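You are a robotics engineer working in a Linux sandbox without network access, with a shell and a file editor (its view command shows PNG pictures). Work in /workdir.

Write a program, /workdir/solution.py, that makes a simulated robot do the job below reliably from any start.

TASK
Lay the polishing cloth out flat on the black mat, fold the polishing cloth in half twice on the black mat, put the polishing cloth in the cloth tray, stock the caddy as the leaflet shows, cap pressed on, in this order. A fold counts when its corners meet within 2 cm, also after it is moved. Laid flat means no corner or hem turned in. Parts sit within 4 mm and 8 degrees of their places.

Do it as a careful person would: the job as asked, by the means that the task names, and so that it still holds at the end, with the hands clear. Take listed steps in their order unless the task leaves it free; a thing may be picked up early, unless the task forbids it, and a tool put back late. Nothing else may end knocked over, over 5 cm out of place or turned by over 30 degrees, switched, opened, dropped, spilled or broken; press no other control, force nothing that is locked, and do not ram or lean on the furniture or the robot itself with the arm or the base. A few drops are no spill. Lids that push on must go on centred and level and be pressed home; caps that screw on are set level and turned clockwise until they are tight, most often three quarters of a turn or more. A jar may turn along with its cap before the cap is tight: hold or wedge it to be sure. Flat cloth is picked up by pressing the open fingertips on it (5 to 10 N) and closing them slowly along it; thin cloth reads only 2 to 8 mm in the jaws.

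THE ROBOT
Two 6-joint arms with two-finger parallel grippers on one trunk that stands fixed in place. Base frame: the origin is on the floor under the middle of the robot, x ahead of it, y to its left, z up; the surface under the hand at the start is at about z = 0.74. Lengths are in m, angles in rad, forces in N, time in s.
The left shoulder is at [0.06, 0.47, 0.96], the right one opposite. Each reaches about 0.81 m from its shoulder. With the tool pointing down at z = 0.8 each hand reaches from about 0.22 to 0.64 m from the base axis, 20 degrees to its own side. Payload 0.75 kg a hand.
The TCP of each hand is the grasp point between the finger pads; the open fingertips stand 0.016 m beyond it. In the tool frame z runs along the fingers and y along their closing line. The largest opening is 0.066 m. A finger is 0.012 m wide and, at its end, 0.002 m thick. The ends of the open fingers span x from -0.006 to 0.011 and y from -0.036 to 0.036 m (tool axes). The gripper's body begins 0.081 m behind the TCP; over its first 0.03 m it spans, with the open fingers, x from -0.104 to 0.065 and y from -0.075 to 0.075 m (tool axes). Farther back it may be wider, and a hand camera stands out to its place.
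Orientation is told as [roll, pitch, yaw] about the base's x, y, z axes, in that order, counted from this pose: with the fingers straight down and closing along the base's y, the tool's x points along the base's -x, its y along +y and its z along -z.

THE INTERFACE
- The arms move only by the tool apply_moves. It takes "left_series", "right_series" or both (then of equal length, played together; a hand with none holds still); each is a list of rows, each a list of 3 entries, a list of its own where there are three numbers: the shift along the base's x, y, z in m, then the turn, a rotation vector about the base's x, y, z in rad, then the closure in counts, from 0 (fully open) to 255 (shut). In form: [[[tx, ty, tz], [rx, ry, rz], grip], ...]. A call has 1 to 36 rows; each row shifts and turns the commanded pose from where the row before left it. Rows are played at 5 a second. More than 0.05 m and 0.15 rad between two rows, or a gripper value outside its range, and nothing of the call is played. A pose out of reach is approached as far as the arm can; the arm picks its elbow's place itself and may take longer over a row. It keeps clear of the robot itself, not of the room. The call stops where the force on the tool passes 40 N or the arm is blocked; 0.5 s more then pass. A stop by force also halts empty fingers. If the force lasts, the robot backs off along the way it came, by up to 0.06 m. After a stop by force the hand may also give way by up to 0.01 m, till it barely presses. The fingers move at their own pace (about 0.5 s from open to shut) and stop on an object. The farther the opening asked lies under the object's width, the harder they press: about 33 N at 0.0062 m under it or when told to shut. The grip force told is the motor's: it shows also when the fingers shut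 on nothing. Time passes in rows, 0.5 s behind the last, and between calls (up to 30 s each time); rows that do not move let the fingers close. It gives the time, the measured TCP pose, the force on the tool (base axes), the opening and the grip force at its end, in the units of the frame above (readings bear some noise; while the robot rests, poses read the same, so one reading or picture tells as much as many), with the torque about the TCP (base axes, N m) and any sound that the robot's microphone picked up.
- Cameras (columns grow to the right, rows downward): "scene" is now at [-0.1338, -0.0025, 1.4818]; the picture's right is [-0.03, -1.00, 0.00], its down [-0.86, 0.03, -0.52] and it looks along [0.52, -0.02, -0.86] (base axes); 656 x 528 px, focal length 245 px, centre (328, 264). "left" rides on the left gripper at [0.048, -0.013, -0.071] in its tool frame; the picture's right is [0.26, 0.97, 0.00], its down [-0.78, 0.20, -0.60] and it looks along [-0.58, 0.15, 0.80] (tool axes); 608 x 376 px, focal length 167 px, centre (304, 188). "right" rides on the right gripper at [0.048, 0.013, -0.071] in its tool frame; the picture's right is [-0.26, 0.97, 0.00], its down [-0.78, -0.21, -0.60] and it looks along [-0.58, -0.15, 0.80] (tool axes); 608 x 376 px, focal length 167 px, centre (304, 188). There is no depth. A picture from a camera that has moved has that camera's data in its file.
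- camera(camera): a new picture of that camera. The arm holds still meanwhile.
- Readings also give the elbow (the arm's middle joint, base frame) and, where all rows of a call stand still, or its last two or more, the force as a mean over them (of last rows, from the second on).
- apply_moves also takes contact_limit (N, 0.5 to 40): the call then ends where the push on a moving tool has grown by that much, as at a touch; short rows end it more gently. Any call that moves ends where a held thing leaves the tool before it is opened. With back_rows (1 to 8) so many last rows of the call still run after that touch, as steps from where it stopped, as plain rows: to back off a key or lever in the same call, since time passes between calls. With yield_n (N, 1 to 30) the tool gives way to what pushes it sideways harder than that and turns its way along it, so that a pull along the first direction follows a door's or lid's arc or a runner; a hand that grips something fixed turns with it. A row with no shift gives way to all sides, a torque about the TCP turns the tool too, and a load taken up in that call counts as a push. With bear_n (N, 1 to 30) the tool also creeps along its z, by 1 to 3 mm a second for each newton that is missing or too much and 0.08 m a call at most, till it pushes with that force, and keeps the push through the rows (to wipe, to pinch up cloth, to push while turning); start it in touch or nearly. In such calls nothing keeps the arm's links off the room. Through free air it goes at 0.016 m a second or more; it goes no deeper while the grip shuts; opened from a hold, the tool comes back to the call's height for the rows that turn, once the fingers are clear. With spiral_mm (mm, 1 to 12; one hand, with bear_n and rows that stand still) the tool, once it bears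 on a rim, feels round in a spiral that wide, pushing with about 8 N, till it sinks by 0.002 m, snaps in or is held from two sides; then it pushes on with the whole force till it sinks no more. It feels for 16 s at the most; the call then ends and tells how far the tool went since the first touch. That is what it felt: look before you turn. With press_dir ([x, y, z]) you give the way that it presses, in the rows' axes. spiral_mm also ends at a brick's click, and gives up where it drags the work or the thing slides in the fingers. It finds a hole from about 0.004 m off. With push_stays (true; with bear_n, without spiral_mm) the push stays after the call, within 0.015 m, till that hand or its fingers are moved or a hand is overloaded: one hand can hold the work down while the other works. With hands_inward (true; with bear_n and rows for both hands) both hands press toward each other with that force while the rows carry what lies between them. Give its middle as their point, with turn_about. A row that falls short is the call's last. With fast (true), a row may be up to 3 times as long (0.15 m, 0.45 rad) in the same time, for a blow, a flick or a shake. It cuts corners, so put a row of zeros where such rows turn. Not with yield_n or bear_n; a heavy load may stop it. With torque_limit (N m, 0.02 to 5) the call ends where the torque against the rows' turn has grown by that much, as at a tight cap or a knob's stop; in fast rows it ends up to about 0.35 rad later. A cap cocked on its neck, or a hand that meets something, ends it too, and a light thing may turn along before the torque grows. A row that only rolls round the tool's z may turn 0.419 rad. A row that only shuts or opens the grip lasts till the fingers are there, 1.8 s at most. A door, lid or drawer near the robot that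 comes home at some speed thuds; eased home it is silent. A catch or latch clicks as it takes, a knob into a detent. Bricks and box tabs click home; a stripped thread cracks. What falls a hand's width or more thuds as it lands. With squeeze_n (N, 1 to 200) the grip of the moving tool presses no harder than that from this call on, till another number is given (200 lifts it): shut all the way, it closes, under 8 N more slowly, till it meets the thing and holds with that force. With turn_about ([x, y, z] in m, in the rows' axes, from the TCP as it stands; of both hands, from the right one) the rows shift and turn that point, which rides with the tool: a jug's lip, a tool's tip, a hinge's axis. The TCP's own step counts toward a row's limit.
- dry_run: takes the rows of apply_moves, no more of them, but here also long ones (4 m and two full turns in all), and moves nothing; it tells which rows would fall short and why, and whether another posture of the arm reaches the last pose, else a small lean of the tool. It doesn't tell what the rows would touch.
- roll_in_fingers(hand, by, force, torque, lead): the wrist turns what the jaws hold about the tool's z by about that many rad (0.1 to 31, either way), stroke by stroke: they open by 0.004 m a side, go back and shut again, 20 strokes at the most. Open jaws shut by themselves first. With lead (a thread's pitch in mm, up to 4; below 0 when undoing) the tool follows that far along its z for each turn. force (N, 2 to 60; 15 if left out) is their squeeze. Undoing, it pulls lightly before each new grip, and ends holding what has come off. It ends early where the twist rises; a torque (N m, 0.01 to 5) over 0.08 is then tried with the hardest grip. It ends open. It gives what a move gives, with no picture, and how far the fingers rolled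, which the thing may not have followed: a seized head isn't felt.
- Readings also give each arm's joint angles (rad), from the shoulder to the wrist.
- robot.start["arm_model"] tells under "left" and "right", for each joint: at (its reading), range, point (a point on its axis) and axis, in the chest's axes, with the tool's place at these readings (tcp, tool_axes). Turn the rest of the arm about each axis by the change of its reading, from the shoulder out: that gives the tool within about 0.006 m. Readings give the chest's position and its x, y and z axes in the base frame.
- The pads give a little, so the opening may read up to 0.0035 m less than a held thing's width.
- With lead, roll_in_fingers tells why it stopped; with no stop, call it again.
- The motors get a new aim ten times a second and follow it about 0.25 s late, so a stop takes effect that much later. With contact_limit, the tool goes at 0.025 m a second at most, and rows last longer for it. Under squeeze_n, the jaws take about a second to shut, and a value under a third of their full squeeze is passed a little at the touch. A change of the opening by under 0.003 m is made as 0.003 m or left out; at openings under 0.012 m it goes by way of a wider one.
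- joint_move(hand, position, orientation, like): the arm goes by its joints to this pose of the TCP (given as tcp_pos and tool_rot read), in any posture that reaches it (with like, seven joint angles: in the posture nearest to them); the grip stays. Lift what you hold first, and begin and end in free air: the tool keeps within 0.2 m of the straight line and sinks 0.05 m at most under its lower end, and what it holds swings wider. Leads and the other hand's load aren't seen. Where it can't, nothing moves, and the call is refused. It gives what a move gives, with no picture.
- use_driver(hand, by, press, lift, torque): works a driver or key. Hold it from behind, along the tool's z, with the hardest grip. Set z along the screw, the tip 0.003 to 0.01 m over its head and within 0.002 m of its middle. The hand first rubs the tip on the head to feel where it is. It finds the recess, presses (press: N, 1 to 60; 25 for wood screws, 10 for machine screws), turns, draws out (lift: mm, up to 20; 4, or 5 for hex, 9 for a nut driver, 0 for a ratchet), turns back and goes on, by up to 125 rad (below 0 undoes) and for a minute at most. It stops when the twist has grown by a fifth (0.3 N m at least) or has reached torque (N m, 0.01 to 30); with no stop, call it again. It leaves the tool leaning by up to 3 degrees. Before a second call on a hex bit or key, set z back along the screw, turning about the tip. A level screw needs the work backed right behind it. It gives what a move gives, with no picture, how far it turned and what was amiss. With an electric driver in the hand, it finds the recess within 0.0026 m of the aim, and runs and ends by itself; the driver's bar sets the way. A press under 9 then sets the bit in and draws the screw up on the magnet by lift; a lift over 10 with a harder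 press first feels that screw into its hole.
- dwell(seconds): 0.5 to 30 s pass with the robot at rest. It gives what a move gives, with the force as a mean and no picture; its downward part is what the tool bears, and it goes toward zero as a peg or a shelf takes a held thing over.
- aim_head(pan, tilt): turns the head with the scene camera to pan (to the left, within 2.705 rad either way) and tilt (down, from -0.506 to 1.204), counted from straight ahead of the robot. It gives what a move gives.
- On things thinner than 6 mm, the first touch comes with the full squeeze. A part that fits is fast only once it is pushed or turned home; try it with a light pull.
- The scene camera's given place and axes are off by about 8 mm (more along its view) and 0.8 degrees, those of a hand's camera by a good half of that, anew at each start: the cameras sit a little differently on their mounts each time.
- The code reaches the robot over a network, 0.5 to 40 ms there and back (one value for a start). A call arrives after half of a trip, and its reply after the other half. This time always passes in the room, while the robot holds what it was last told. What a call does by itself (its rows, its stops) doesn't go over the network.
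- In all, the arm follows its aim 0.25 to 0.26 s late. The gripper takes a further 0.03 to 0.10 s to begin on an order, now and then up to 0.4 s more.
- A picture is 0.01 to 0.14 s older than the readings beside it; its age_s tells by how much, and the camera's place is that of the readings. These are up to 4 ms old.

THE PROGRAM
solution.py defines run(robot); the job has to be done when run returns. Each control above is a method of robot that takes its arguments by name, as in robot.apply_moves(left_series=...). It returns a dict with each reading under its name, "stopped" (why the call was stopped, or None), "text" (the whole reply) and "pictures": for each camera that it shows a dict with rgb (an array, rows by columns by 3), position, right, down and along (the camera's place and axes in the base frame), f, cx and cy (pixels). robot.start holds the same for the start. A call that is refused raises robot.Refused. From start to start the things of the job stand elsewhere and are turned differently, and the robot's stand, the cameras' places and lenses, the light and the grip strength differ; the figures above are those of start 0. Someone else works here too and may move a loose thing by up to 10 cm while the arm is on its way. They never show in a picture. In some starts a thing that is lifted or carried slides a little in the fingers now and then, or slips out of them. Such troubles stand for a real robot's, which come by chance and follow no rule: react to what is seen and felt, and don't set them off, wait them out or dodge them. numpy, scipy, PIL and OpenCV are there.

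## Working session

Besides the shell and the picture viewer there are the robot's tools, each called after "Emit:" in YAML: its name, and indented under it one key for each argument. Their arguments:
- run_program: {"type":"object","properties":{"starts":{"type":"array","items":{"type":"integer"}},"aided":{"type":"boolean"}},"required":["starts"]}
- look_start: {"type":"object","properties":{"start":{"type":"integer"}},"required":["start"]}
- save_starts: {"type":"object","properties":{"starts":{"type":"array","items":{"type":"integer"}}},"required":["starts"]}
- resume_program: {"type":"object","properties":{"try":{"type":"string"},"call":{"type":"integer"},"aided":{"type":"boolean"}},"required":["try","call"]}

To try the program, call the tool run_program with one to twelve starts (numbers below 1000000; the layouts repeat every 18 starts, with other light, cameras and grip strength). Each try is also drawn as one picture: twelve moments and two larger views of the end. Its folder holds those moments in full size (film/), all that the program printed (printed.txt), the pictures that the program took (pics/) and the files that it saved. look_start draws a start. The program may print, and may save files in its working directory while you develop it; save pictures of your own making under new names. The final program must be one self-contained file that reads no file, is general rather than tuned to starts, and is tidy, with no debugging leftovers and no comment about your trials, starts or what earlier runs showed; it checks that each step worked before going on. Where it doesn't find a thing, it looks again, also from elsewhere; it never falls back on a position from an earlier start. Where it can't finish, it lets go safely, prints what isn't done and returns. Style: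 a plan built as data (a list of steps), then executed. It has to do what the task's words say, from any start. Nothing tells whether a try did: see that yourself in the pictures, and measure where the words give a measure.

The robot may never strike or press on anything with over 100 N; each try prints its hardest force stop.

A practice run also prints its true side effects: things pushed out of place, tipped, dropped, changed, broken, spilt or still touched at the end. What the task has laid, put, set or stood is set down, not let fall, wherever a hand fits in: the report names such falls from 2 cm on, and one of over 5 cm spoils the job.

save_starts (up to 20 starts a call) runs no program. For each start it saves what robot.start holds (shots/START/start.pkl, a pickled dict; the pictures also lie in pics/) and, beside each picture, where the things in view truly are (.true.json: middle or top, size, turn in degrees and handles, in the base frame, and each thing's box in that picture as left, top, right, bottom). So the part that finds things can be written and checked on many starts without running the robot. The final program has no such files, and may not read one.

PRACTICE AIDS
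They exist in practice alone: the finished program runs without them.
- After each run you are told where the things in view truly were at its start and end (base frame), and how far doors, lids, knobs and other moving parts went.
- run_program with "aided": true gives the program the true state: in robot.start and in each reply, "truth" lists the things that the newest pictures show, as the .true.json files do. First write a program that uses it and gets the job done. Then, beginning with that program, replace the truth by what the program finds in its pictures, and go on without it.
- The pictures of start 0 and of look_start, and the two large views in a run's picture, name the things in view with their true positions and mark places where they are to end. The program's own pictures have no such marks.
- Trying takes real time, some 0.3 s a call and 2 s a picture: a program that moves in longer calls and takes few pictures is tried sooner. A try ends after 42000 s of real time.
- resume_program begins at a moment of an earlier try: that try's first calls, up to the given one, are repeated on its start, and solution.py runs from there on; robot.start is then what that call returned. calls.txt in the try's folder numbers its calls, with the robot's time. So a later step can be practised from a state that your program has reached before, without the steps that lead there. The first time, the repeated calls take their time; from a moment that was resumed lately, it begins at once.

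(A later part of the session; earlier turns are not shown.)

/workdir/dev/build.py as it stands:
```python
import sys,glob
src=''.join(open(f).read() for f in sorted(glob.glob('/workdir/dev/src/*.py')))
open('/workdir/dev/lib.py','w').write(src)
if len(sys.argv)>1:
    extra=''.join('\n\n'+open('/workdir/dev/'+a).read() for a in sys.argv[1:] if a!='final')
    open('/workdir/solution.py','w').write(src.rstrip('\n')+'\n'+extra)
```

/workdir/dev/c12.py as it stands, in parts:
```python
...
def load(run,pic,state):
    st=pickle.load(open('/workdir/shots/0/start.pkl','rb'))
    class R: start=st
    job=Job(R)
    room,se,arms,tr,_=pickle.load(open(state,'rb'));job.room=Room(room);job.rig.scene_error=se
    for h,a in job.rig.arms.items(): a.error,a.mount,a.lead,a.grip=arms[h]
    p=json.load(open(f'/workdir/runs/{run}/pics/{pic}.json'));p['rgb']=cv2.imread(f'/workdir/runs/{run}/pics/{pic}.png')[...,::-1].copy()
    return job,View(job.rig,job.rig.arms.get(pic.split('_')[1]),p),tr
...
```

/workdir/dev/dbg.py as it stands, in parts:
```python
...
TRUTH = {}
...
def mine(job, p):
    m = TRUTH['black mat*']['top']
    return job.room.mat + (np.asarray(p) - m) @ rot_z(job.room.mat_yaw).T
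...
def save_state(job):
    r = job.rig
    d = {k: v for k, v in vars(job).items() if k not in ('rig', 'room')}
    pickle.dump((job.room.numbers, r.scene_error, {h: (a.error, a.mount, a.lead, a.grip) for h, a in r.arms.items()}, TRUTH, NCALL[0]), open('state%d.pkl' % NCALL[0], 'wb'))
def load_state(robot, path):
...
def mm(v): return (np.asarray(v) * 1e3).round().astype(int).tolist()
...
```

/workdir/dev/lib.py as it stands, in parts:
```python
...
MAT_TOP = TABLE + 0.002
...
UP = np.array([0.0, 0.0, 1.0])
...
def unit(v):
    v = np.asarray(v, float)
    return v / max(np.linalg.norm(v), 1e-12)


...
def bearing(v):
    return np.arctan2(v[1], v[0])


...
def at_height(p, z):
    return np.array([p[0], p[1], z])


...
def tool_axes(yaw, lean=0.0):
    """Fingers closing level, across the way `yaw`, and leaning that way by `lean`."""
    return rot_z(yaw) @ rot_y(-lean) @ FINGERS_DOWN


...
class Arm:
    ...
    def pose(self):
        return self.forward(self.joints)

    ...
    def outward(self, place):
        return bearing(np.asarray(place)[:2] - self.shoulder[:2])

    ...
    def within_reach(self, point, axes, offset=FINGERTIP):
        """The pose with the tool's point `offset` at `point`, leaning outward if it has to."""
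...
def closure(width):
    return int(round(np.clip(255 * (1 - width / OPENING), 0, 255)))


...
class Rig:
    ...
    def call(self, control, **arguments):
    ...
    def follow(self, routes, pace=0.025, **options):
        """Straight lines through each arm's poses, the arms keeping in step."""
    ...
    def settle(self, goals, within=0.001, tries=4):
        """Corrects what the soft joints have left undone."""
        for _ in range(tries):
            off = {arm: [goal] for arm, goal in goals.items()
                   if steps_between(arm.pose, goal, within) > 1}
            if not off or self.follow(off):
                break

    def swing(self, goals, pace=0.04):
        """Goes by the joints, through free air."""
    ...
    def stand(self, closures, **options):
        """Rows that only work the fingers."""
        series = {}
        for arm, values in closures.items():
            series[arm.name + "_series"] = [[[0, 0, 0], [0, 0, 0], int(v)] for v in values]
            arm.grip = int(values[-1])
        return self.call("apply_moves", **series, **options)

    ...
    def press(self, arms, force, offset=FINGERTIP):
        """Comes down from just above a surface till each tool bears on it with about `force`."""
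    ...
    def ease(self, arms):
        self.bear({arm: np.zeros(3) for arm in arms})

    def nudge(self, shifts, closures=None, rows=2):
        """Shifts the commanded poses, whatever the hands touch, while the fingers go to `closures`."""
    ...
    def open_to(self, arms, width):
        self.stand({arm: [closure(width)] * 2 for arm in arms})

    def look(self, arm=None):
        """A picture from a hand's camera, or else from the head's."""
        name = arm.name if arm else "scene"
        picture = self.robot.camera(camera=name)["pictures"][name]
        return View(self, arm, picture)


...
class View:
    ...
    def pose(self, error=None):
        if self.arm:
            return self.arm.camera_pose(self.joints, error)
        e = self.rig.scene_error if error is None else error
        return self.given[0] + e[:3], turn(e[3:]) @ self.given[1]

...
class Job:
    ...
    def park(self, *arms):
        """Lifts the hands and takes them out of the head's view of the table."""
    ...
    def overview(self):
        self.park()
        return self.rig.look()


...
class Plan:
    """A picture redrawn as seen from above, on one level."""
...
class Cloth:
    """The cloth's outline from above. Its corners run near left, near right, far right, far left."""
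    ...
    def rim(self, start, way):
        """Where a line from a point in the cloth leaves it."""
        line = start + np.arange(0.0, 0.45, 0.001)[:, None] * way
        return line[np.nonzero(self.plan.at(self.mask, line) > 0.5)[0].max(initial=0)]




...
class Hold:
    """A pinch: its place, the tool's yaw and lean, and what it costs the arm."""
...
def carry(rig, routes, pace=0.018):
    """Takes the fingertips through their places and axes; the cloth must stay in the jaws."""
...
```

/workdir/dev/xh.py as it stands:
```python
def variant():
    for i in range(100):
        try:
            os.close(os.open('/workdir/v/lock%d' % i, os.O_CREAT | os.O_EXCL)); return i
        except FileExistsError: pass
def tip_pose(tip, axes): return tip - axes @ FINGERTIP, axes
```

```bash
cd /workdir; for f in x34 x17 x26 x30; do echo "#### $f"; cat dev/$f.py; done
```

```text
#### x34
def report(job, cl, on_mat): pass
def truth(job): return mine(job, TRUTH['polishing cloth']['own_corners'])
X, Y = np.eye(3)[:2]
def trace(job, tag, way=-X):
    job.rig.look(); c = truth(job)[[2, 1, 0, 3]]; d = c - c.mean(0)
    w = max(np.linalg.norm(a - b) for a in c for b in c)
    print(tag, 'len', mm(d @ -way), 'lat', mm(d @ np.cross(UP, way)), 'z', mm(c[:, 2] - MAT_TOP), 'worst', mm(w)); return w
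def moved(job, c0, tag):
    job.rig.look(); c = truth(job); d = c - c0; r = job.rig
    print(tag, 'low', mm(d[[0, 1], :2]), 'top', mm(d[[3, 2], :2]), 'w %.1f %.1f' % (r.left.width * 1e3, r.right.width * 1e3)); return d
SETS = [(.038, 8, 0), (.035, 8, 0), (.040, 4, 0), (.043, 8, .016)]
def main(robot):
    V = variant(); op, force, ease_at = SETS[V]
    job = load_state(robot, '/workdir/runs/050_start5/state138.pkl'); rig = job.rig; L, R = rig.left, rig.right
    cl = Cloth(job.overview(), job.room); c0 = truth(job); nl, nr, fr, fl = cl.corners
    along = unit(at_height(fl + fr - nl - nr, 0)); across = np.cross(UP, along)
    mid = {L: c0.mean(0), R: nr + .150 * along}
    edge = {a: at_height(cl.rim(at_height(mid[a], MAT_TOP) - a.side * .03 * across, a.side * across), MAT_TOP + .002) for a in (L, R)}
    holds = [Hold(a, edge[a] - a.side * (.034 if a is L else .014) * across, a.side * np.pi / 2 + bearing(along), -.4) for a in (L, R)]
    ax = {h.arm: tool_axes(h.yaw, h.lean) for h in holds}
    L.grip, R.grip = closure(op), closure(.043)
    rig.swing({h.arm: (h.pose(.05)[0] + h.arm.side * .02 * Y, ax[h.arm]) for h in holds})
    low = {h.arm: h.pose(.008) for h in holds}
    rig.follow({a: [p] for a, p in low.items()}, .018); rig.settle(low, .0007, 4)
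    rig.press(low, force); print('aim', [mm(h.arm.tip - h.point) for h in holds], 'op %.1f' % (L.width * 1e3))
    if ease_at:
        rig.nudge({a: 0 * UP for a in low}, closure(ease_at), rows=6); rig.stand({a: [a.grip] * 2 for a in low}); moved(job, c0, 'half'); rig.look(L); rig.ease(low)
    rig.nudge({a: 0 * UP for a in low}, 255, rows=7); rig.stand({a: [255] * 2 for a in low}); rig.ease(low); d = moved(job, c0, 'pinch'); rig.look(L); rig.look(R)
    if d[0, 0] - d[1, 0] < .015: return
    def go(points, pace): carry(rig, {a: [(p + spokes[a], ax[a]) for p in points] for a in (L, R)}, pace)
    middle = (L.tip + R.tip) / 2; spokes = {a: at_height(a.tip - middle, 0) + a.side * .003 * Y for a in (L, R)}
    P = lambda x, z, y=middle[1]: np.array([x, y, MAT_TOP + z / 1e3])
    go([P(middle[0], 175), P(.57, 170)], .02); rig.call('dwell', seconds=1); trace(job, 'hang'); save_state(job)
    go([P(.57 - b / 1e3, z) for b, z in ((10, 150), (70, 132), (130, 112), (180, 85), (230, 48), (270, 16))], .015)
    rig.open_to([L, R], .03)
    job.park(); trace(job, 'free'); save_state(job)
#### x17
def report(job, cl, on_mat): pass
def truth(job): return mine(job, TRUTH['polishing cloth']['own_corners'])
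def order(job):
    c = truth(job); m = c.mean(0)
    return [int(np.argmax((c - m) @ d)) for d in ([-1, 1, 0], [-1, -1, 0], [1, -1, 0], [1, 1, 0])]
def trace(job, o, tag):
    job.rig.look(job.rig.left); job.rig.look(job.rig.right); c = truth(job)[o]; r = job.rig
    print(tag, 'L', mm(c[3] - c[0]), 'R', mm(c[2] - c[1]), mm(c[0] - r.left.tip)[::2], mm([r.left.tip[2] - MAT_TOP, r.right.tip[2] - MAT_TOP]))
def lay2(job, o, holds, x0, stations):
    rig = job.rig
    top = MAT_TOP + .166
    middle = at_height(np.mean([h.point for h in holds], 0), top)
    spokes = [at_height(h.point - middle, 0.0) for h in holds]
    def go(points, pace): carry(rig, {h.arm: [(p + s, tool_axes(h.yaw, h.lean)) for p in points] for h, s in zip(holds, spokes)}, pace)
    go([middle], .02)
    span = tauten(rig, apart(*spokes) + 0.006); spokes = [span / 2 * unit(s) for s in spokes]
    go([np.array([x0, middle[1], top])], .02); rig.call('dwell', seconds=1.0); trace(job, o, 'hang')
    for dx, z in stations:
        go([np.array([x0 + dx / 1e3, middle[1], MAT_TOP + z / 1e3])], .015); trace(job, o, f'{dx},{z}')
    rig.open_to(rig.arms.values(), 0.03)
def main(robot):
    V = variant()
    A = [(0, 150), (60, 132), (120, 112), (170, 85), (220, 48), (260, 14)]
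    x0, st = ((.295, A), (.56, [(-a, b) for a, b in A]))[V]
    job = load_state(robot, '/workdir/runs/020_start5/state82.pkl'); rig = job.rig
    cl = Cloth(job.overview(), job.room); o = order(job); c0 = truth(job)[o]
    holds = middle_holds(rig, cl, .022, ((-np.pi / 2, .35), (np.pi / 2, .35)))
    for h in holds: h.point = h.point + [0.008, 0, 0]
    pinch(rig, holds)
    lay2(job, o, holds, x0, st)
    job.park(); trace(job, o, 'free'); print(TRUTH['polishing cloth']['top_z']); save_state(job)
#### x26
def report(job, cl, on_mat): pass
def truth(job): return mine(job, TRUTH['polishing cloth']['own_corners'])
def main(robot):
    job = load_state(robot, '/workdir/runs/032_start5/state124.pkl'); rig = job.rig; L, R = rig.left, rig.right
    cl = Cloth(job.overview(), job.room); print(mm(truth(job)), cl.yaw, cl.sides)
    goal = np.array([.435, -.02, MAT_TOP]); start = at_height(cl.centre, MAT_TOP)
    lines = {}
    for arm, spoke in ((L, [0, .12, 0]), (R, [.02, -.11, 0])):
        lines[arm] = [start + s * (goal - start) + rot_z(cl.yaw + s * (np.pi / 2 - cl.yaw)) @ spoke * (1 + .015 * s) for s in np.linspace(0, 1, 10)]
    routes = stroke_routes(lines); print(routes is not None)
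    stroke(rig, routes)
    cl = Cloth(job.overview(), job.room); print(mm(truth(job)), cl.yaw, cl.sides, TRUTH['polishing cloth']['top_z']); save_state(job)
#### x30
def report(job, cl, on_mat): pass
def truth(job): return mine(job, TRUTH['polishing cloth']['own_corners'])
def trace(job, tag, way=np.array([-1., 0, 0]), arm=None):
    job.rig.look(arm); c = truth(job)[[3, 0, 1, 2]]; d = c - c.mean(0)
    print(tag, 'len', mm(d @ -way), 'lat', mm(d @ np.cross(UP, way)), 'z', mm(d[:, 2]), 'worst', mm(max(np.linalg.norm(a - b) for a in c for b in c)))
def wedge(job, arm, nose, out, yaw, inner, outer, force, thick):
    rig = job.rig; opening = inner + outer
    axes = turn(np.cross(UP, out) * np.arcsin(thick * .6 / opening)) @ tool_axes(yaw)
    p = at_height(nose + (outer - inner) / 2 * out, MAT_TOP + thick * .7)
    pose = lambda z: (p + z * UP - axes @ FINGERTIP, axes)
    arm.grip = closure(opening)
    rig.swing({arm: pose(.06)})
    low = {arm: pose(.007)}
    rig.follow({arm: [low[arm]]}, .018); rig.settle(low, .001, 3)
    rig.press(low, force)
    rig.nudge({arm: 0 * UP}, 255, rows=7); rig.ease(low); rig.look(arm)
    print('off', mm(arm.tip - p), 'w%.1f' % (arm.width * 1e3))
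A = ((260, 150), (200, 132), (140, 112), (90, 85), (40, 48), (0, 16))
def main(robot):
    import glob
    V = variant()
    job = load_state(robot, glob.glob('/workdir/runs/%s_start5/state*.pkl' % ('055', '056', '053')[V])[0]); rig = job.rig; R = rig.right
    view = job.overview(); cl = Cloth(view, job.room); c0 = truth(job); trace(job, 'before')
    out = np.array([-1., 0, 0]); nose = cl.rim(cl.middle, out); print('nose to lying corners', mm(c0[[1, 2], 0] - nose[0]))
    wedge(job, R, nose + [.003, 0, 0], out, -np.pi / 2, .034, .012, 8, .0046); trace(job, 'picked')
    ax = tool_axes(-np.pi / 2); top = MAT_TOP + .18
    carry(rig, {R: [(at_height(R.tip + [.08, 0, 0], top), ax)]}); trace(job, 'hang')
    way = out; end = np.array([.30, -.12, 0])
    carry(rig, {R: [(at_height(end - .26 * way, top), ax)]}, .025)
    rig.follow({R: [R.within_reach(at_height(end - b / 1e3 * way, MAT_TOP + z / 1e3), ax) for b, z in A]}, .015)
    trace(job, f'laid w{R.width * 1e3:.1f}', way)
    rig.open_to([R], .024); job.park(); trace(job, 'free', way); print(TRUTH['polishing cloth']['top_z']); save_state(job)
```

```bash
cd /workdir; for r in 036 064 073 074 075 076; do echo "== $r"; cat runs/${r}_start5/printed.txt | cut -c1-220 | head -20; ls runs/${r}_start5/*.pkl; done; cat dev/mh.py dev/mix.py dev/cz.py
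```

```text
== 036
0.05 12 0
  pinch r w8.3
moved [-21, 17, 16, -25]
hang [[3, 8, -7], [8, -11, 1], [5, -22, 4], [-17, 25, 2]] worst 52
140 [[6, -3, 0], [-6, -2, 0], [-17, -6, 0], [16, 10, 0]] worst 37
0 [[6, -3, 0], [-2, -2, 0], [-10, -6, -1], [7, 12, 3]] worst 25
free [[8, -1, 0], [-1, 1, -1], [-9, -3, -1], [2, 3, 3]] worst 17
0.776
runs/036_start5/state158.pkl
== 064
[[286, 63], [577, 41], [580, 43], [288, 63]] [[283, 60], [279, -81], [570, -103], [579, 44]]
[[433, 60, 744], [429, -88, 744]]
dome low [[7, 8], [3, 4]] top [[8, 8], [4, 3]] w 20.2 3.6
   [call 163 stopped: stopped in row 6 (right hand): the held thing left the tool; the commanded pose is now the measured one]
pinch low [[11, 4], [-12, 5]] top [[15, 7], [-12, 6]] w 3.4 2.0
hang len [3, -6, -10, 12] lat [1, 3, -6, 1] z [36, 30, 40, 38] worst 23
free len [4, 2, -12, 7] lat [-3, 10, -5, -2] z [2, 1, 1, 6] worst 21
runs/064_start5/state182.pkl
== 073
aim [[-3, 3, 4], [-3, -4, 3]] op 37.7
pinch low [[9, 1], [-16, 2]] top [[9, 0], [-17, 4]] w 2.9 7.9
hang len [28, 16, -12, -31] lat [1, 6, -6, -1] z [42, 35, 29, 41] worst 59
free len [4, 6, 6, -17] lat [5, 10, -8, -8] z [6, 2, 1, 2] worst 30
runs/073_start5/state159.pkl
runs/073_start5/state169.pkl
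== 074
aim [[0, 0, 4], [0, 0, 3]] op 34.7
pinch low [[15, 7], [-13, -4]] top [[15, 7], [-13, -3]] w 3.1 2.0
hang len [23, 16, -18, -22] lat [13, 8, -13, -9] z [39, 34, 34, 41] worst 50
free len [3, 7, 4, -13] lat [12, 12, -8, -17] z [9, 4, 1, 2] worst 35
runs/074_start5/state154.pkl
runs/074_start5/state164.pkl
== 075
aim [[-4, 3, 4], [0, -1, 4]] op 39.6
pinch low [[9, 8], [-16, -1]] top [[9, 8], [-16, 1]] w 2.9 3.2
hang len [28, 17, -14, -31] lat [11, 15, -17, -8] z [42, 34, 32, 44] worst 61
free len [9, 6, 7, -23] lat [17, 23, -13, -28] z [6, 3, 1, 2] worst 60
runs/075_start5/state159.pkl
runs/075_start5/state169.pkl
== 076
aim [[-1, 2, 4], [-1, -5, 3]] op 42.6
half low [[6, 0], [-11, -5]] top [[6, -1], [-10, -3]] w 15.7 14.3
pinch low [[17, 12], [-10, -14]] top [[16, 11], [-9, -13]] w 3.6 2.0
hang len [12, 8, -12, -7] lat [13, 12, -19, -5] z [35, 33, 30, 35] worst 40
free len [1, 2, 4, -8] lat [10, 13, -11, -11] z [8, 5, 2, 1] worst 26
runs/076_start5/state164.pkl
runs/076_start5/state174.pkl
# mh.py RUN[,RUN] nhand: last n hand pictures + the final scene of each run, one row a run
import sys,cv2,numpy as np,glob,json
n=int(sys.argv[2]);W=min(400,1800//(n+1));H=W*3//4;rows=[]
for r in sys.argv[1].split(','):
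    fs=sorted(glob.glob(f'/workdir/runs/{r}*/pics/*.png'),key=lambda f:int(f.split('/')[-1].split('_')[0]))
    ims=[]
    for f in [f for f in fs if 'scene' not in f][-n:]+[f for f in fs if 'scene' in f][-1:]:
        im=cv2.imread(f)
        if 'scene' in f:
            j=json.load(open(f[:-3]+'json'));s=j['f']/245
            c=np.array([0.42,-0.12,0.76])-j['position'];z=c@j['along'];u=int(328+j['f']*(c@j['right'])/z);v=int(264+j['f']*(c@j['down'])/z)
            w,h=int(84*s),int(63*s);im=im[v-h:v+h,u-w:u+w]
        else: im=np.ascontiguousarray(im[::-1,::-1][76:,104:504])
        im=cv2.resize(im,(W,H),interpolation=cv2.INTER_CUBIC);cv2.putText(im,r+':'+f.split('/')[-1][:5],(4,16),0,0.5,(0,0,255),2);ims.append(im)
    rows.append(np.hstack(ims+[ims[0]*0]*(n+1-len(ims))))
cv2.imwrite('/workdir/v/a.png',np.vstack(rows))
# mix.py RUN[,RUN] n [cols] [skip]: the last n pictures (scene cropped to mat+tray), skipping names containing `skip`
import sys,cv2,numpy as np,glob,json
cols=int(sys.argv[3]) if len(sys.argv)>3 else 4; skip=sys.argv[4].split(',') if len(sys.argv)>4 else []
fs=[f for r in sys.argv[1].split(',') for f in sorted([f for f in glob.glob(f'/workdir/runs/{r}/pics/*.png') if not any(s in f for s in skip)],key=lambda f:int(f.split('/')[-1].split('_')[0]))[-int(sys.argv[2]):]]
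ims=[];W=min(460,1840//cols);H=W*3//4
for f in fs:
    im=cv2.imread(f)
    if 'scene' in f:
        j=json.load(open(f[:-3]+'json'));s=j['f']/245
        c=np.array([0.40,-0.19,0.78])-j['position'];z=c@j['along'];u=int(328+j['f']*(c@j['right'])/z);v=int(264+j['f']*(c@j['down'])/z)
        w,h=int(100*s),int(75*s);im=im[v-h:v+h,u-w:u+w]
    else: im=np.ascontiguousarray(im[::-1,::-1][:,54:554])
    im=cv2.resize(im,(W,H),interpolation=cv2.INTER_CUBIC);cv2.putText(im,f.split('/')[3][:3]+'/'+f.split('/')[3][9:]+':'+f.split('/')[-1][:5],(4,16),0,0.5,(0,0,255),2);ims.append(im)
while len(ims)%cols: ims.append(ims[0]*0)
cv2.imwrite('/workdir/v/a.png',np.vstack([np.hstack(ims[i:i+cols]) for i in range(0,len(ims),cols)]))
# cz.py RUN[,RUN] side cols cx cy w : crop of hand pictures (turned upright) about cx,cy, width w
import sys,glob,cv2,numpy as np,os
cols=int(sys.argv[3]);cx,cy,w=map(int,sys.argv[4:7]);h=w*2//3
fs=[f for r in sys.argv[1].split(',') for f in sorted(glob.glob(f'/workdir/runs/{r}/pics/*{sys.argv[2]}.png'),key=lambda f:int(os.path.basename(f).split('_')[0]))]
if len(sys.argv)>7: fs=[f for f in fs if int(sys.argv[7])<=int(os.path.basename(f).split('_')[0])<=int(sys.argv[8])]
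W=min(460,1800//cols);ims=[]
for f in fs:
    im=np.ascontiguousarray(cv2.imread(f)[::-1,::-1][max(0,cy-h//2):cy+h//2,max(0,cx-w//2):cx+w//2]); im=cv2.resize(im,(W,W*2//3),interpolation=cv2.INTER_CUBIC)
    cv2.putText(im,os.path.basename(f)[:5],(4,16),0,0.5,(0,0,255),2);ims.append(im)
while len(ims)%cols: ims.append(ims[0]*0)
cv2.imwrite('/workdir/v/a.png',np.vstack([np.hstack(ims[i:i+cols]) for i in range(0,len(ims),cols)]));print(len(fs))
```

```bash
cd /workdir; cat > dev/x35.py <<'EOF'
def report(job, cl, on_mat): pass
def truth(job): return mine(job, TRUTH['polishing cloth']['own_corners'])
X, Y = np.eye(3)[:2]
def trace(job, tag, way=-X):
    job.rig.look(); c = truth(job)[[2, 1, 0, 3]]; d = c - c.mean(0)
    w = max(np.linalg.norm(a - b) for a in c for b in c)
    print(tag, 'len', mm(d @ -way), 'lat', mm(d @ np.cross(UP, way)), 'z', mm(c[:, 2] - MAT_TOP), 'worst', mm(w)); return w
def moved(job, c0, tag):
    job.rig.look(); c = truth(job); d = c - c0; r = job.rig
    print(tag, 'low', mm(d[[0, 1], :2]), 'top', mm(d[[3, 2], :2]), 'w %.1f %.1f' % (r.left.width * 1e3, r.right.width * 1e3)); return d
def top_view(job, arm, point, height=.2):
    axes = tool_axes(arm.outward(point), -.55)
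    place = at_height(point, MAT_TOP + height) - axes @ arm.mount[0]
    job.rig.swing({arm: arm.within_reach(place, axes, 0 * UP)}); job.rig.call('dwell', seconds=.5)
    return job.rig.look(arm)
SETS = [(.034, .034, 0), (.034, .006, 0), (.034, .045, 0)]
def main(robot):
    V = variant(); li, ri, _ = SETS[V]
    job = load_state(robot, '/workdir/runs/050_start5/state138.pkl'); rig = job.rig; L, R = rig.left, rig.right
    cl = Cloth(job.overview(), job.room); c0 = truth(job); nl, nr, fr, fl = cl.corners
    along = unit(at_height(fl + fr - nl - nr, 0)); across = np.cross(UP, along)
    if V == 0:
        for k, p in enumerate((nr, (nr + fr) / 2, fr)):
            v = top_view(job, R, p + .03 * across); pl = Plan(v, MAT_TOP + .003, (.24, -.15), (.62, .12), .0005); cv2.imwrite('top%d.png' % k, pl.rgb[::-1, ::-1, ::-1])
        job.park()
    edge = {a: at_height(cl.rim(at_height(cl.centre, MAT_TOP) - a.side * .03 * across, a.side * across), MAT_TOP + .002) for a in (L, R)}
    pts = {}
    for a, inset in ((L, li), (R, ri)):
        p = edge[a] - a.side * max(inset, .034) * across
        ends = [(cl.rim(p, s * along) - p) @ along for s in (-1, 1)]; print(a.name, mm(p), 'ends', mm(ends))
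        pts[a] = edge[a] - a.side * inset * across + (np.mean(ends) - (.001 if a is L else .003)) * along
    print('pts', [mm(p) for p in pts.values()], 'truth mid', mm(c0.mean(0)))
    holds = [Hold(a, pts[a], a.side * np.pi / 2 + bearing(along), -.42) for a in (L, R)]
    ax = {h.arm: tool_axes(h.yaw, h.lean) for h in holds}
    L.grip = R.grip = closure(.043)
    rig.swing({h.arm: (h.pose(.05)[0] + h.arm.side * .02 * Y, ax[h.arm]) for h in holds})
    low = {h.arm: h.pose(.008) for h in holds}
    rig.follow({a: [p] for a, p in low.items()}, .018); rig.settle(low, .0007, 4)
    rig.press(low, 8); print('aim', [mm(h.arm.tip - h.point) for h in holds])
    rig.nudge({a: 0 * UP for a in low}, closure(.016), rows=6); rig.stand({a: [a.grip] * 2 for a in low}); moved(job, c0, 'half'); rig.ease(low)
    rig.nudge({a: 0 * UP for a in low}, 255, rows=7); rig.stand({a: [255] * 2 for a in low}); rig.ease(low); d = moved(job, c0, 'pinch'); rig.look(L); rig.look(R)
    if d[0, 0] - d[1, 0] < .015: return
    def go(points, pace): carry(rig, {a: [(p + spokes[a], ax[a]) for p in points] for a in (L, R)}, pace)
    middle = (L.tip + R.tip) / 2; spokes = {a: at_height(a.tip - middle, 0) + a.side * .003 * Y for a in (L, R)}
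    P = lambda x, z, y=middle[1]: np.array([x, y, MAT_TOP + z / 1e3])
    go([P(middle[0], 175), P(.56, 170)], .02); rig.call('dwell', seconds=1); trace(job, 'hang'); save_state(job)
    go([P(.56 - b / 1e3, z) for b, z in ((5, 150), (60, 132), (120, 112), (170, 85), (220, 48), (260, 16))], .015)
    rig.open_to([L, R], .03)
    job.park(); trace(job, 'free'); save_state(job)
EOF
python3 dev/build.py dbg.py xh.py x35.py; rm -f v/lock*
```

```text
(no output)
```

Emit:
resume_program:
  try: "050_start5"
  call: 138
  aided: true

```text
start 5: the program ran to its end; ended at 277 s after 46 calls; force stops 0; side effects: none; picture: runs/077_start5/film.png
truly, at the start (base frame, m): polishing cloth middle [0.409, 0.319, 0.741], its own corners [[0.254, 0.477, 0.741], [0.251, 0.175, 0.741], [0.555, 0.167, 0.742], [0.558, 0.467, 0.741]], 100% lying open; black mat top [0.455, -0.05, 0.742], turned -90.0 degrees; cloth tray top [0.38, -0.397, 0.744], turned -94.0 degrees; cleaning caddy middle [0.594, 0.324, 0.756], turned 98.0 degrees; dropper bottle middle [0.705, -0.269, 0.78], turned 14.0 degrees; dust blower middle [0.714, -0.375, 0.797], turned 174.0 degrees; swab tube middle [0.567, -0.531, 0.78], turned 108.0 degrees; dropper cap middle [0.612, -0.306, 0.75], turned 33.0 degrees; cloth tray middle [0.38, -0.397, 0.752], turned -94.0 degrees
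truly, at the end (base frame, m): polishing cloth middle [0.361, -0.027, 0.748], its own corners [[0.433, 0.051, 0.744], [0.432, 0.044, 0.746], [0.434, 0.047, 0.749], [0.42, 0.046, 0.743]], 27% lying open; black mat top [0.455, -0.05, 0.742], turned -90.0 degrees; cloth tray top [0.38, -0.397, 0.744], turned -94.0 degrees; cleaning caddy middle [0.594, 0.324, 0.756], turned 98.0 degrees; dropper bottle middle [0.705, -0.269, 0.78], turned 14.0 degrees; dust blower middle [0.714, -0.375, 0.797], turned 174.0 degrees; swab tube middle [0.567, -0.531, 0.78], turned 108.0 degrees; dropper cap middle [0.612, -0.306, 0.75], turned 33.0 degrees; cloth tray middle [0.38, -0.397, 0.752], turned -94.0 degrees
[ WARN:0@5.155] global loadsave.cpp:1063 imwrite_ Unsupported depth image for selected encoder is fallbacked to CV_8U.
left [431, 27, 744] ends [-147, 147]
right [426, -54, 744] ends [-149, 149]
pts [[430, 27, 744], [423, -54, 744]] truth mid [433, 52, 744]
aim [[-1, 3, 4], [-3, -4, 4]]
half low [[10, 3], [-14, 2]] top [[9, 1], [-14, 0]] w 16.4 16.0
pinch low [[14, 12], [-13, -1]] top [[13, 10], [-13, -4]] w 3.1 2.1
hang len [28, 11, -20, -20] lat [-3, -5, 2, 6] z [44, 44, 32, 38] worst 50
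free len [4, 2, 3, -10] lat [0, 3, -4, 1] z [7, 4, 2, 1] worst 15
```

Emit:
resume_program:
  try: "050_start5"
  call: 138
  aided: true

```text
start 5: the program ran to its end; ended at 251 s after 34 calls; force stops 0; side effects: none; picture: runs/078_start5/film.png
truly, at the start (base frame, m): polishing cloth middle [0.409, 0.319, 0.741], its own corners [[0.254, 0.477, 0.741], [0.251, 0.175, 0.741], [0.555, 0.167, 0.742], [0.558, 0.467, 0.741]], 100% lying open; black mat top [0.455, -0.05, 0.742], turned -90.0 degrees; cloth tray top [0.38, -0.397, 0.744], turned -94.0 degrees; cleaning caddy middle [0.594, 0.324, 0.756], turned 98.0 degrees; dropper bottle middle [0.705, -0.269, 0.78], turned 14.0 degrees; dust blower middle [0.714, -0.375, 0.797], turned 174.0 degrees; swab tube middle [0.567, -0.531, 0.78], turned 108.0 degrees; dropper cap middle [0.612, -0.306, 0.75], turned 33.0 degrees; cloth tray middle [0.38, -0.397, 0.752], turned -94.0 degrees
truly, at the end (base frame, m): polishing cloth middle [0.355, -0.026, 0.747], its own corners [[0.436, 0.037, 0.744], [0.437, 0.027, 0.746], [0.434, 0.044, 0.747], [0.425, 0.045, 0.743]], 28% lying open; black mat top [0.455, -0.05, 0.742], turned -90.0 degrees; cloth tray top [0.38, -0.397, 0.744], turned -94.0 degrees; cleaning caddy middle [0.594, 0.324, 0.756], turned 98.0 degrees; dropper bottle middle [0.705, -0.269, 0.78], turned 14.0 degrees; dust blower middle [0.714, -0.375, 0.797], turned 174.0 degrees; swab tube middle [0.567, -0.531, 0.78], turned 108.0 degrees; dropper cap middle [0.612, -0.306, 0.75], turned 33.0 degrees; cloth tray middle [0.38, -0.397, 0.752], turned -94.0 degrees
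left [431, 27, 744] ends [-147, 147]
right [426, -54, 744] ends [-149, 149]
pts [[430, 27, 744], [421, -82, 744]] truth mid [433, 52, 744]
aim [[-2, 2, 4], [0, -3, 2]]
half low [[10, 0], [-13, 2]] top [[10, 0], [-12, 2]] w 15.3 15.9
   [call 153 stopped: stopped in row 5 (left hand): the held thing left the tool; the commanded pose is now the measured one]
pinch low [[7, -4], [-14, 3]] top [[6, -5], [-14, 3]] w 5.5 2.7
hang len [16, 5, -9, -13] lat [1, 3, -1, -3] z [37, 33, 29, 38] worst 29
free len [1, 4, 3, -8] lat [-6, 11, 1, -7] z [5, 4, 2, 1] worst 22
```

```bash
cd /workdir; python3 - <<'EOF'
import cv2,numpy as np
ims=[cv2.imread(f'runs/077_start5/top{k}.png') for k in range(3)]
cv2.imwrite('v/b.png',np.hstack(ims))
EOF
python3 dev/mh.py 077,078 2
```

```text
(no output)
```

View /workdir/v/b.png

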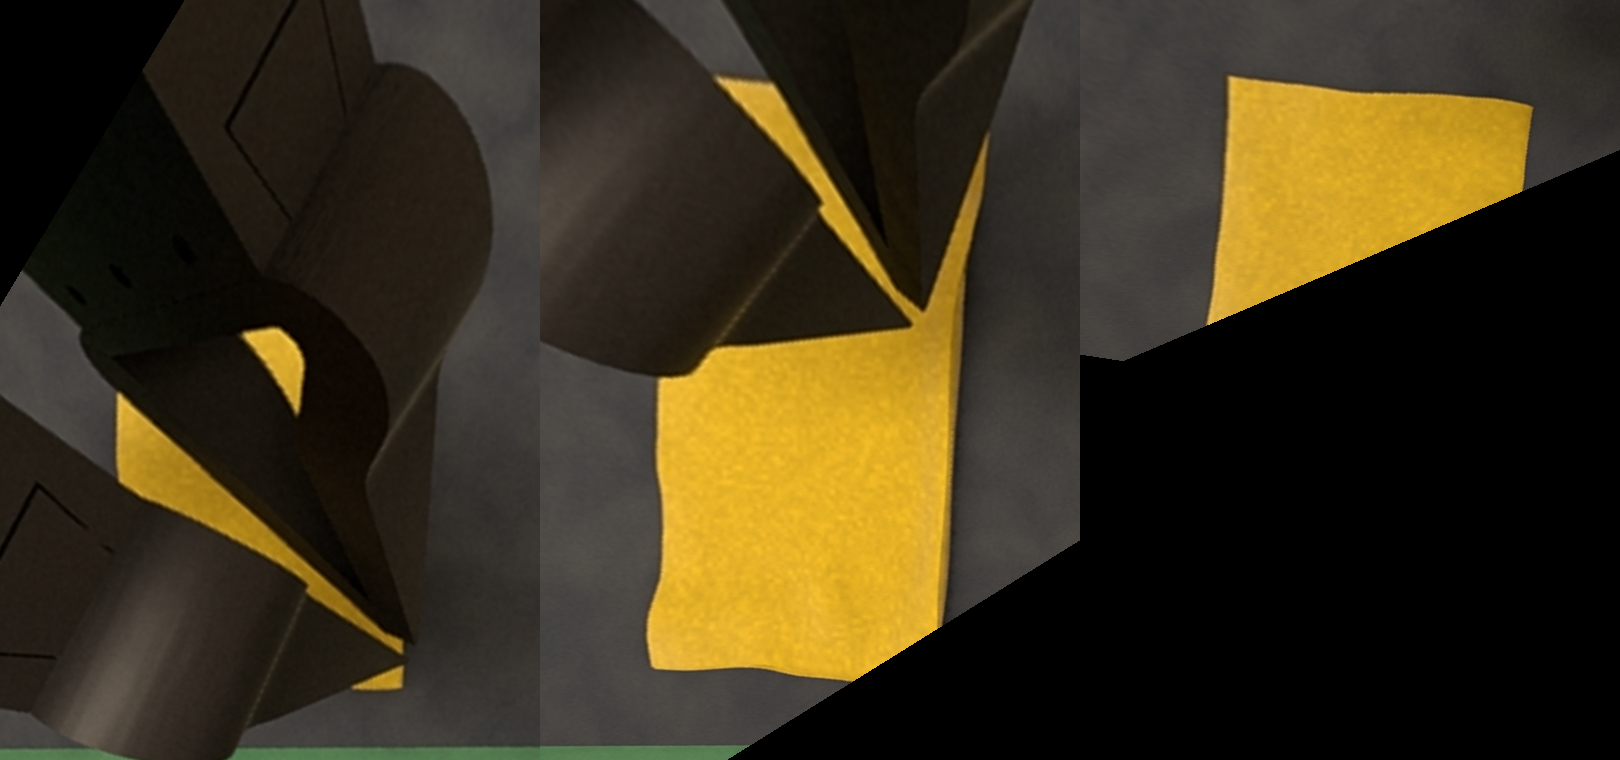

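View /workdir/v/a.png

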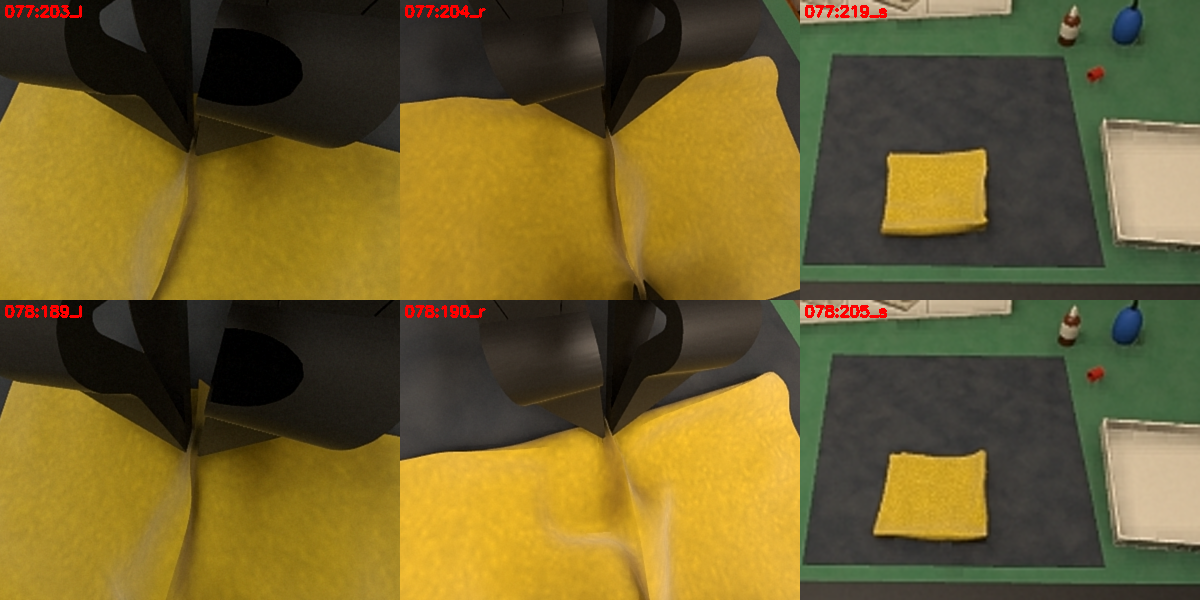

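```bash
cd /workdir; ls runs/077_start5/pics | grep png | tr '\n' ' '; ls runs/021_start5/pics runs/026_start5/pics 2>/dev/null | grep png | tr '\n' ' '; python3 - <<'EOF'
import cv2,numpy as np,glob
fs=['runs/077_start5/pics/203_left.png','runs/077_start5/pics/204_right.png']
g=sorted(glob.glob('runs/026_start5/pics/*left.png'))[:1]+sorted(glob.glob('runs/026_start5/pics/*right.png'))[:1]
print(g)
ims=[cv2.imread(f)[::-1,::-1] for f in fs+g]
cv2.imwrite('v/a.png',np.vstack([np.hstack(ims[:2]),np.hstack(ims[2:4])]) if len(ims)==4 else np.hstack(ims))
EOF
```

```text
168_scene.png 170_scene.png 173_right.png 176_right.png 179_right.png 196_scene.png 202_scene.png 203_left.png 204_right.png 208_scene.png 219_scene.png 000_left.png 000_right.png 000_scene.png 003_scene.png 006_left.png 007_right.png 011_left.png 012_right.png 015_left.png 016_right.png 020_left.png 021_right.png 025_left.png 026_right.png 029_left.png 030_right.png 034_left.png 035_right.png 039_left.png 040_right.png 042_scene.png 068_scene.png 087_scene.png 099_scene.png 112_scene.png 126_scene.png 134_scene.png 151_scene.png 164_scene.png 172_scene.png 185_scene.png 193_scene.png 205_scene.png 215_scene.png 227_scene.png 240_scene.png 252_scene.png 265_scene.png 277_scene.png 284_scene.png 299_scene.png 311_scene.png 319_scene.png 329_scene.png 102_scene.png 104_scene.png 117_scene.png 123_scene.png 125_scene.png 127_scene.png 129_scene.png 131_scene.png 135_scene.png []
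```

View /workdir/v/a.png

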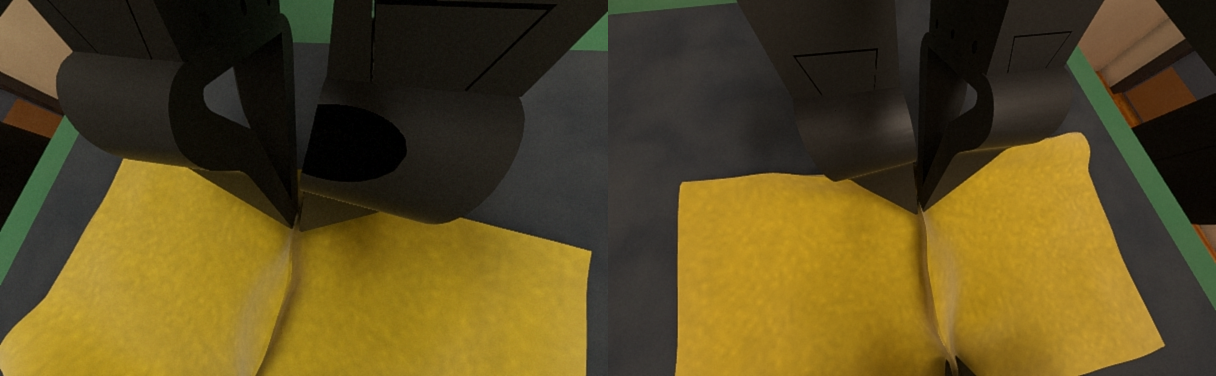

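```bash
cd /workdir; cat dev/x21.py; for r in 041 057 058 059; do for d in runs/${r}*; do echo "== $d"; cut -c1-200 $d/printed.txt | head -12; done; done; python3 - <<'EOF'
import json,glob
for s in range(18):
    t=json.load(open(glob.glob(f'/workdir/shots/{s}/pics/*scene.true.json')[0]))
    t=t if isinstance(t,list) else t.get('things',t)
    d={x['name']+('*' if 'top' in x else ''):x for x in t}
    f=lambda n:'%s %4.0f'%([round(v*1000) for v in d[n].get('centre',d[n].get('top'))[:2]],d[n].get('yaw',0)) if n in d else '-'
    print(s,'tray',f('cloth tray'),'caddy',f('cleaning caddy'),'bot',f('dropper bottle'),'blow',f('dust blower'),'tube',f('swab tube'),'cap',f('dropper cap'))
EOF
```

```text
def report(job, cl, on_mat): pass
def truth(job): return mine(job, TRUTH['polishing cloth']['own_corners'])
def trace(job, tag, way=np.array([-1., 0, 0])):
    job.rig.look(); c = truth(job)[[3, 0, 1, 2]]; d = c - c.mean(0)
    print(tag, 'len', mm(d @ -way), 'lat', mm(d @ np.cross(UP, way)), 'worst', mm(max(np.linalg.norm(a - b) for a in c for b in c)))
def wedge(job, arm, nose, out, yaw, inner, outer, force, thick):
    rig = job.rig; opening = inner + outer
    axes = turn(np.cross(UP, out) * np.arcsin(thick * .6 / opening)) @ tool_axes(yaw)
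    p = at_height(nose + (outer - inner) / 2 * out, MAT_TOP + thick * .7)
    pose = lambda z: (p + z * UP - axes @ FINGERTIP, axes)
    arm.grip = closure(opening)
    rig.swing({arm: pose(.06)})
    low = {arm: pose(.007)}
    rig.follow({arm: [low[arm]]}, .018); rig.settle(low, .001, 3)
    rig.press(low, force); rig.look(arm)
    rig.nudge({arm: 0 * UP}, 255, rows=7); rig.ease(low); rig.look(arm)
    print('off', mm(arm.tip - p), 'w%.1f' % (arm.width * 1e3))
A = ((260, 150), (200, 132), (140, 112), (90, 85), (40, 48), (0, 16))
B = ((280, 145), (180, 125), (120, 105), (0, 16))
C = ((260, 150), (200, 125), (150, 95), (110, 60), (70, 30), (0, 16))
D = ((160, 150), (130, 125), (0, 16))
def main(robot):
    job = load_state(robot, '/workdir/runs/036_start5/state158.pkl'); rig = job.rig; R = rig.right
    view = job.overview(); cl = Cloth(view, job.room); c0 = truth(job); trace(job, 'before')
    out = np.array([-1., 0, 0]); nose = cl.rim(cl.middle, out); print(mm(nose), mm(cl.corners[:, :2]))
    wedge(job, R, nose + [.003, 0, 0], out, -np.pi / 2, .034, .012, 8, .0046); trace(job, 'picked')
    ax = tool_axes(-np.pi / 2); top = MAT_TOP + .18
    carry(rig, {R: [(at_height(R.tip + [.06, 0, 0], top), ax)]}); trace(job, 'hang'); print(mm(truth(job)[[3, 0, 1, 2], 2] - R.tip[2]))
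    for name, prof, sg, pace in (('A', A, -1, .015), ('A', A, 1, .015), ('B', B, -1, .015), ('C', C, -1, .015), ('D', D, -1, .015), ('A fast', A, -1, .045)):
        way = np.array([sg, 0., 0]); end = np.array([.30 if sg < 0 else .57, -.12, 0])
        carry(rig, {R: [(at_height(end - prof[0][0] / 1e3 * way, top), ax)]}, .025)
        rig.follow({R: [R.within_reach(at_height(end - b / 1e3 * way, MAT_TOP + z / 1e3), ax) for b, z in prof]}, pace)
        trace(job, f'{name} {sg} w{R.width * 1e3:.1f}', way)
        carry(rig, {R: [(at_height(R.tip - .06 * way, top), ax)]}, .025)
    tray, yaw = find_tray(view, job.room); way = heading(yaw + np.pi); ax = tool_axes(yaw - np.pi / 2); end = tray + .078 * way
    carry(rig, {R: [(at_height(end - .165 * way, top + .02), ax)] + [(at_height(end - b / 1e3 * way, TRAY_FLOOR + z / 1e3), ax) for b, z in ((165, 150), (130, 125), (0, 20))]}, .015)
    trace(job, 'tray', way); rig.open_to([R], .024); job.park(); trace(job, 'free', way); save_state(job)
== runs/041_start5
before len [2, 8, -1, -9] lat [-3, 1, -1, 3] worst 17
[276, -102, 743] [[296, -31], [279, -178], [423, -175], [436, -35]]
off [-2, -2, 3] w6.0
picked len [-1, 5, 2, -5] lat [2, -2, -3, 3] worst 11
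hang len [13, 0, 2, -14] lat [1, -3, 1, 2] worst 33
[-116, -141, -134, -135]
A -1 w3.4 len [-10, 12, 1, -2] lat [1, -4, 1, 1] worst 23
A 1 w3.5 len [-28, 11, 5, 13] lat [-6, 3, 1, 3] worst 41
B -1 w3.4 len [-9, 10, 0, -1] lat [1, 1, 0, -1] worst 19
C -1 w3.4 len [-8, 11, 2, -5] lat [1, -1, 0, 0] worst 20
D -1 w3.4 len [-7, 9, 2, -5] lat [4, 3, -1, -6] worst 17
A fast -1 w3.4 len [-6, 11, 2, -6] lat [0, -1, 1, 1] worst 17
== runs/057_start5
before len [-8, -23, 14, 17] lat [3, 2, -1, -3] z [6, 11, -10, -7] worst 44
nose to lying corners [137, 140]
off [0, 0, 6] w3.0
picked len [-6, -30, 16, 19] lat [4, -3, 1, -1] z [7, 11, -10, -7] worst 52
hang len [9, 9, -25, 7] lat [-15, -27, 32, 9] z [14, 35, -24, -24] worst 89
laid w3.0 len [-9, -31, 18, 21] lat [6, -6, -1, 1] z [6, 10, -10, -7] worst 55
free len [-8, -29, 16, 21] lat [6, -8, 0, 2] z [7, 10, -9, -6] worst 53
0.765
== runs/058_start5
before len [4, -5, -2, 2] lat [9, 12, -10, -11] z [8, 6, -8, -4] worst 26
nose to lying corners [133, 137]
off [-2, 0, 2] w3.2
picked len [5, -3, -2, 1] lat [8, 11, -9, -11] z [8, 7, -8, -5] worst 25
hang len [17, 14, -18, -13] lat [-16, -23, 27, 13] z [-2, 18, -10, -6] worst 66
laid w3.0 len [9, -7, -1, 0] lat [8, 0, -2, -6] z [7, 9, -9, -5] worst 21
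free len [8, -7, -1, 1] lat [8, -1, -2, -5] z [7, 9, -9, -5] worst 21
0.769
== runs/059_start5
before len [23, 4, -15, -12] lat [7, -2, -2, -4] z [4, 9, -8, -5] worst 41
nose to lying corners [132, 135]
off [-1, 0, 1] w3.0
picked len [23, 4, -16, -12] lat [7, -1, -3, -4] z [3, 9, -8, -5] worst 41
hang len [24, 38, -39, -23] lat [-7, -20, 24, 3] z [-18, 9, 2, 6] worst 90
laid w3.0 len [32, 22, -43, -11] lat [21, 8, -15, -14] z [5, 6, -7, -6] worst 83
free len [32, 21, -42, -10] lat [20, 7, -15, -13] z [4, 7, -7, -5] worst 83
0.79
0 tray [365, -395]  -90 caddy [516, 227]  -81 bot [533, -288]   96 blow [644, -338]   45 tube [545, -378]  -37 cap [367, -574]    5
1 tray [397, -404]  -90 caddy [551, 267] -114 bot [555, -472]   18 blow [697, -512]   58 tube [541, -601]  134 cap [569, -357]  -67
2 tray [396, -436]  -90 caddy [557, 181] -103 bot [670, -318]  177 blow [609, -573]   76 tube [404, -581]  -71 cap [636, -372] -178
3 tray [388, -415]  -90 caddy [555, 283] -100 bot [709, -347] -117 blow [411, -589]  131 tube [656, -523] -160 cap [550, -290]   29
4 tray [405, -406] -100 caddy [551, 295]   95 bot [582, -495]  120 blow [616, -421]  -32 tube [551, -568]   48 cap [608, -346]   62
5 tray [380, -397]  -94 caddy [594, 324]   98 bot [705, -269]   14 blow [714, -375]  174 tube [567, -531]  108 cap [612, -306]   33
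6 tray [365, -395]  -90 caddy [591, 314]   40 bot [611, -399] -141 blow [501, -579]  -57 tube [602, -299]  -66 cap [647, -464]  -48
7 tray [373, -416]  -93 caddy [571, 316]  100 bot [590, -338]  133 blow [572, -589]  -32 tube [599, -509] -102 cap [652, -345]  -81
8 tray [375, -396]  -87 caddy [609, 339]   52 bot [566, -418]   56 blow [505, -565]  -72 tube [727, -376]    8 cap [556, -346]   36
9 tray [394, -402]  -95 caddy [578, 240] -138 bot [579, -333] -178 blow [579, -467]   62 tube [652, -556] -134 cap [582, -547] -125
10 tray [408, -408]  -95 caddy [598, 298]  126 bot [617, -411]  164 blow [481, -591]  -20 tube [666, -576]   98 cap [685, -323]   83
11 tray [373, -461]  -88 caddy [615, 242] -178 bot [527, -577]  100 blow [695, -478]  -38 tube [597, -456]  -54 cap [632, -402] -170
12 tray [368, -452]  -88 caddy [593, 322] -171 bot [646, -459]  123 blow [528, -578]  176 tube [450, -627]  -31 cap -
13 tray [408, -308]   87 caddy [537, 284] -101 bot [512, -464]  158 blow [656, -552]    6 tube [441, -505]  -87 cap [684, -435]   91
14 tray [373, -397]  -94 caddy [558, 228]   66 bot [442, -601]  -68 blow [590, -461]  141 tube [623, -374]   97 cap [529, -528] -117
15 tray [393, -436]  -88 caddy [597, 250]  102 bot [652, -333] -154 blow [711, -500]  -66 tube [629, -405]   26 cap [553, -335]   77
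16 tray [378, -414]  -90 caddy [566, 367] -122 bot [564, -343] -120 blow [555, -435] -102 tube [662, -397]  -64 cap [672, -500]   95
17 tray [405, -427] -105 caddy [559, 204]  107 bot [753, -406] -103 blow [599, -289]   49 tube [665, -500]   71 cap [749, -347]   21
```

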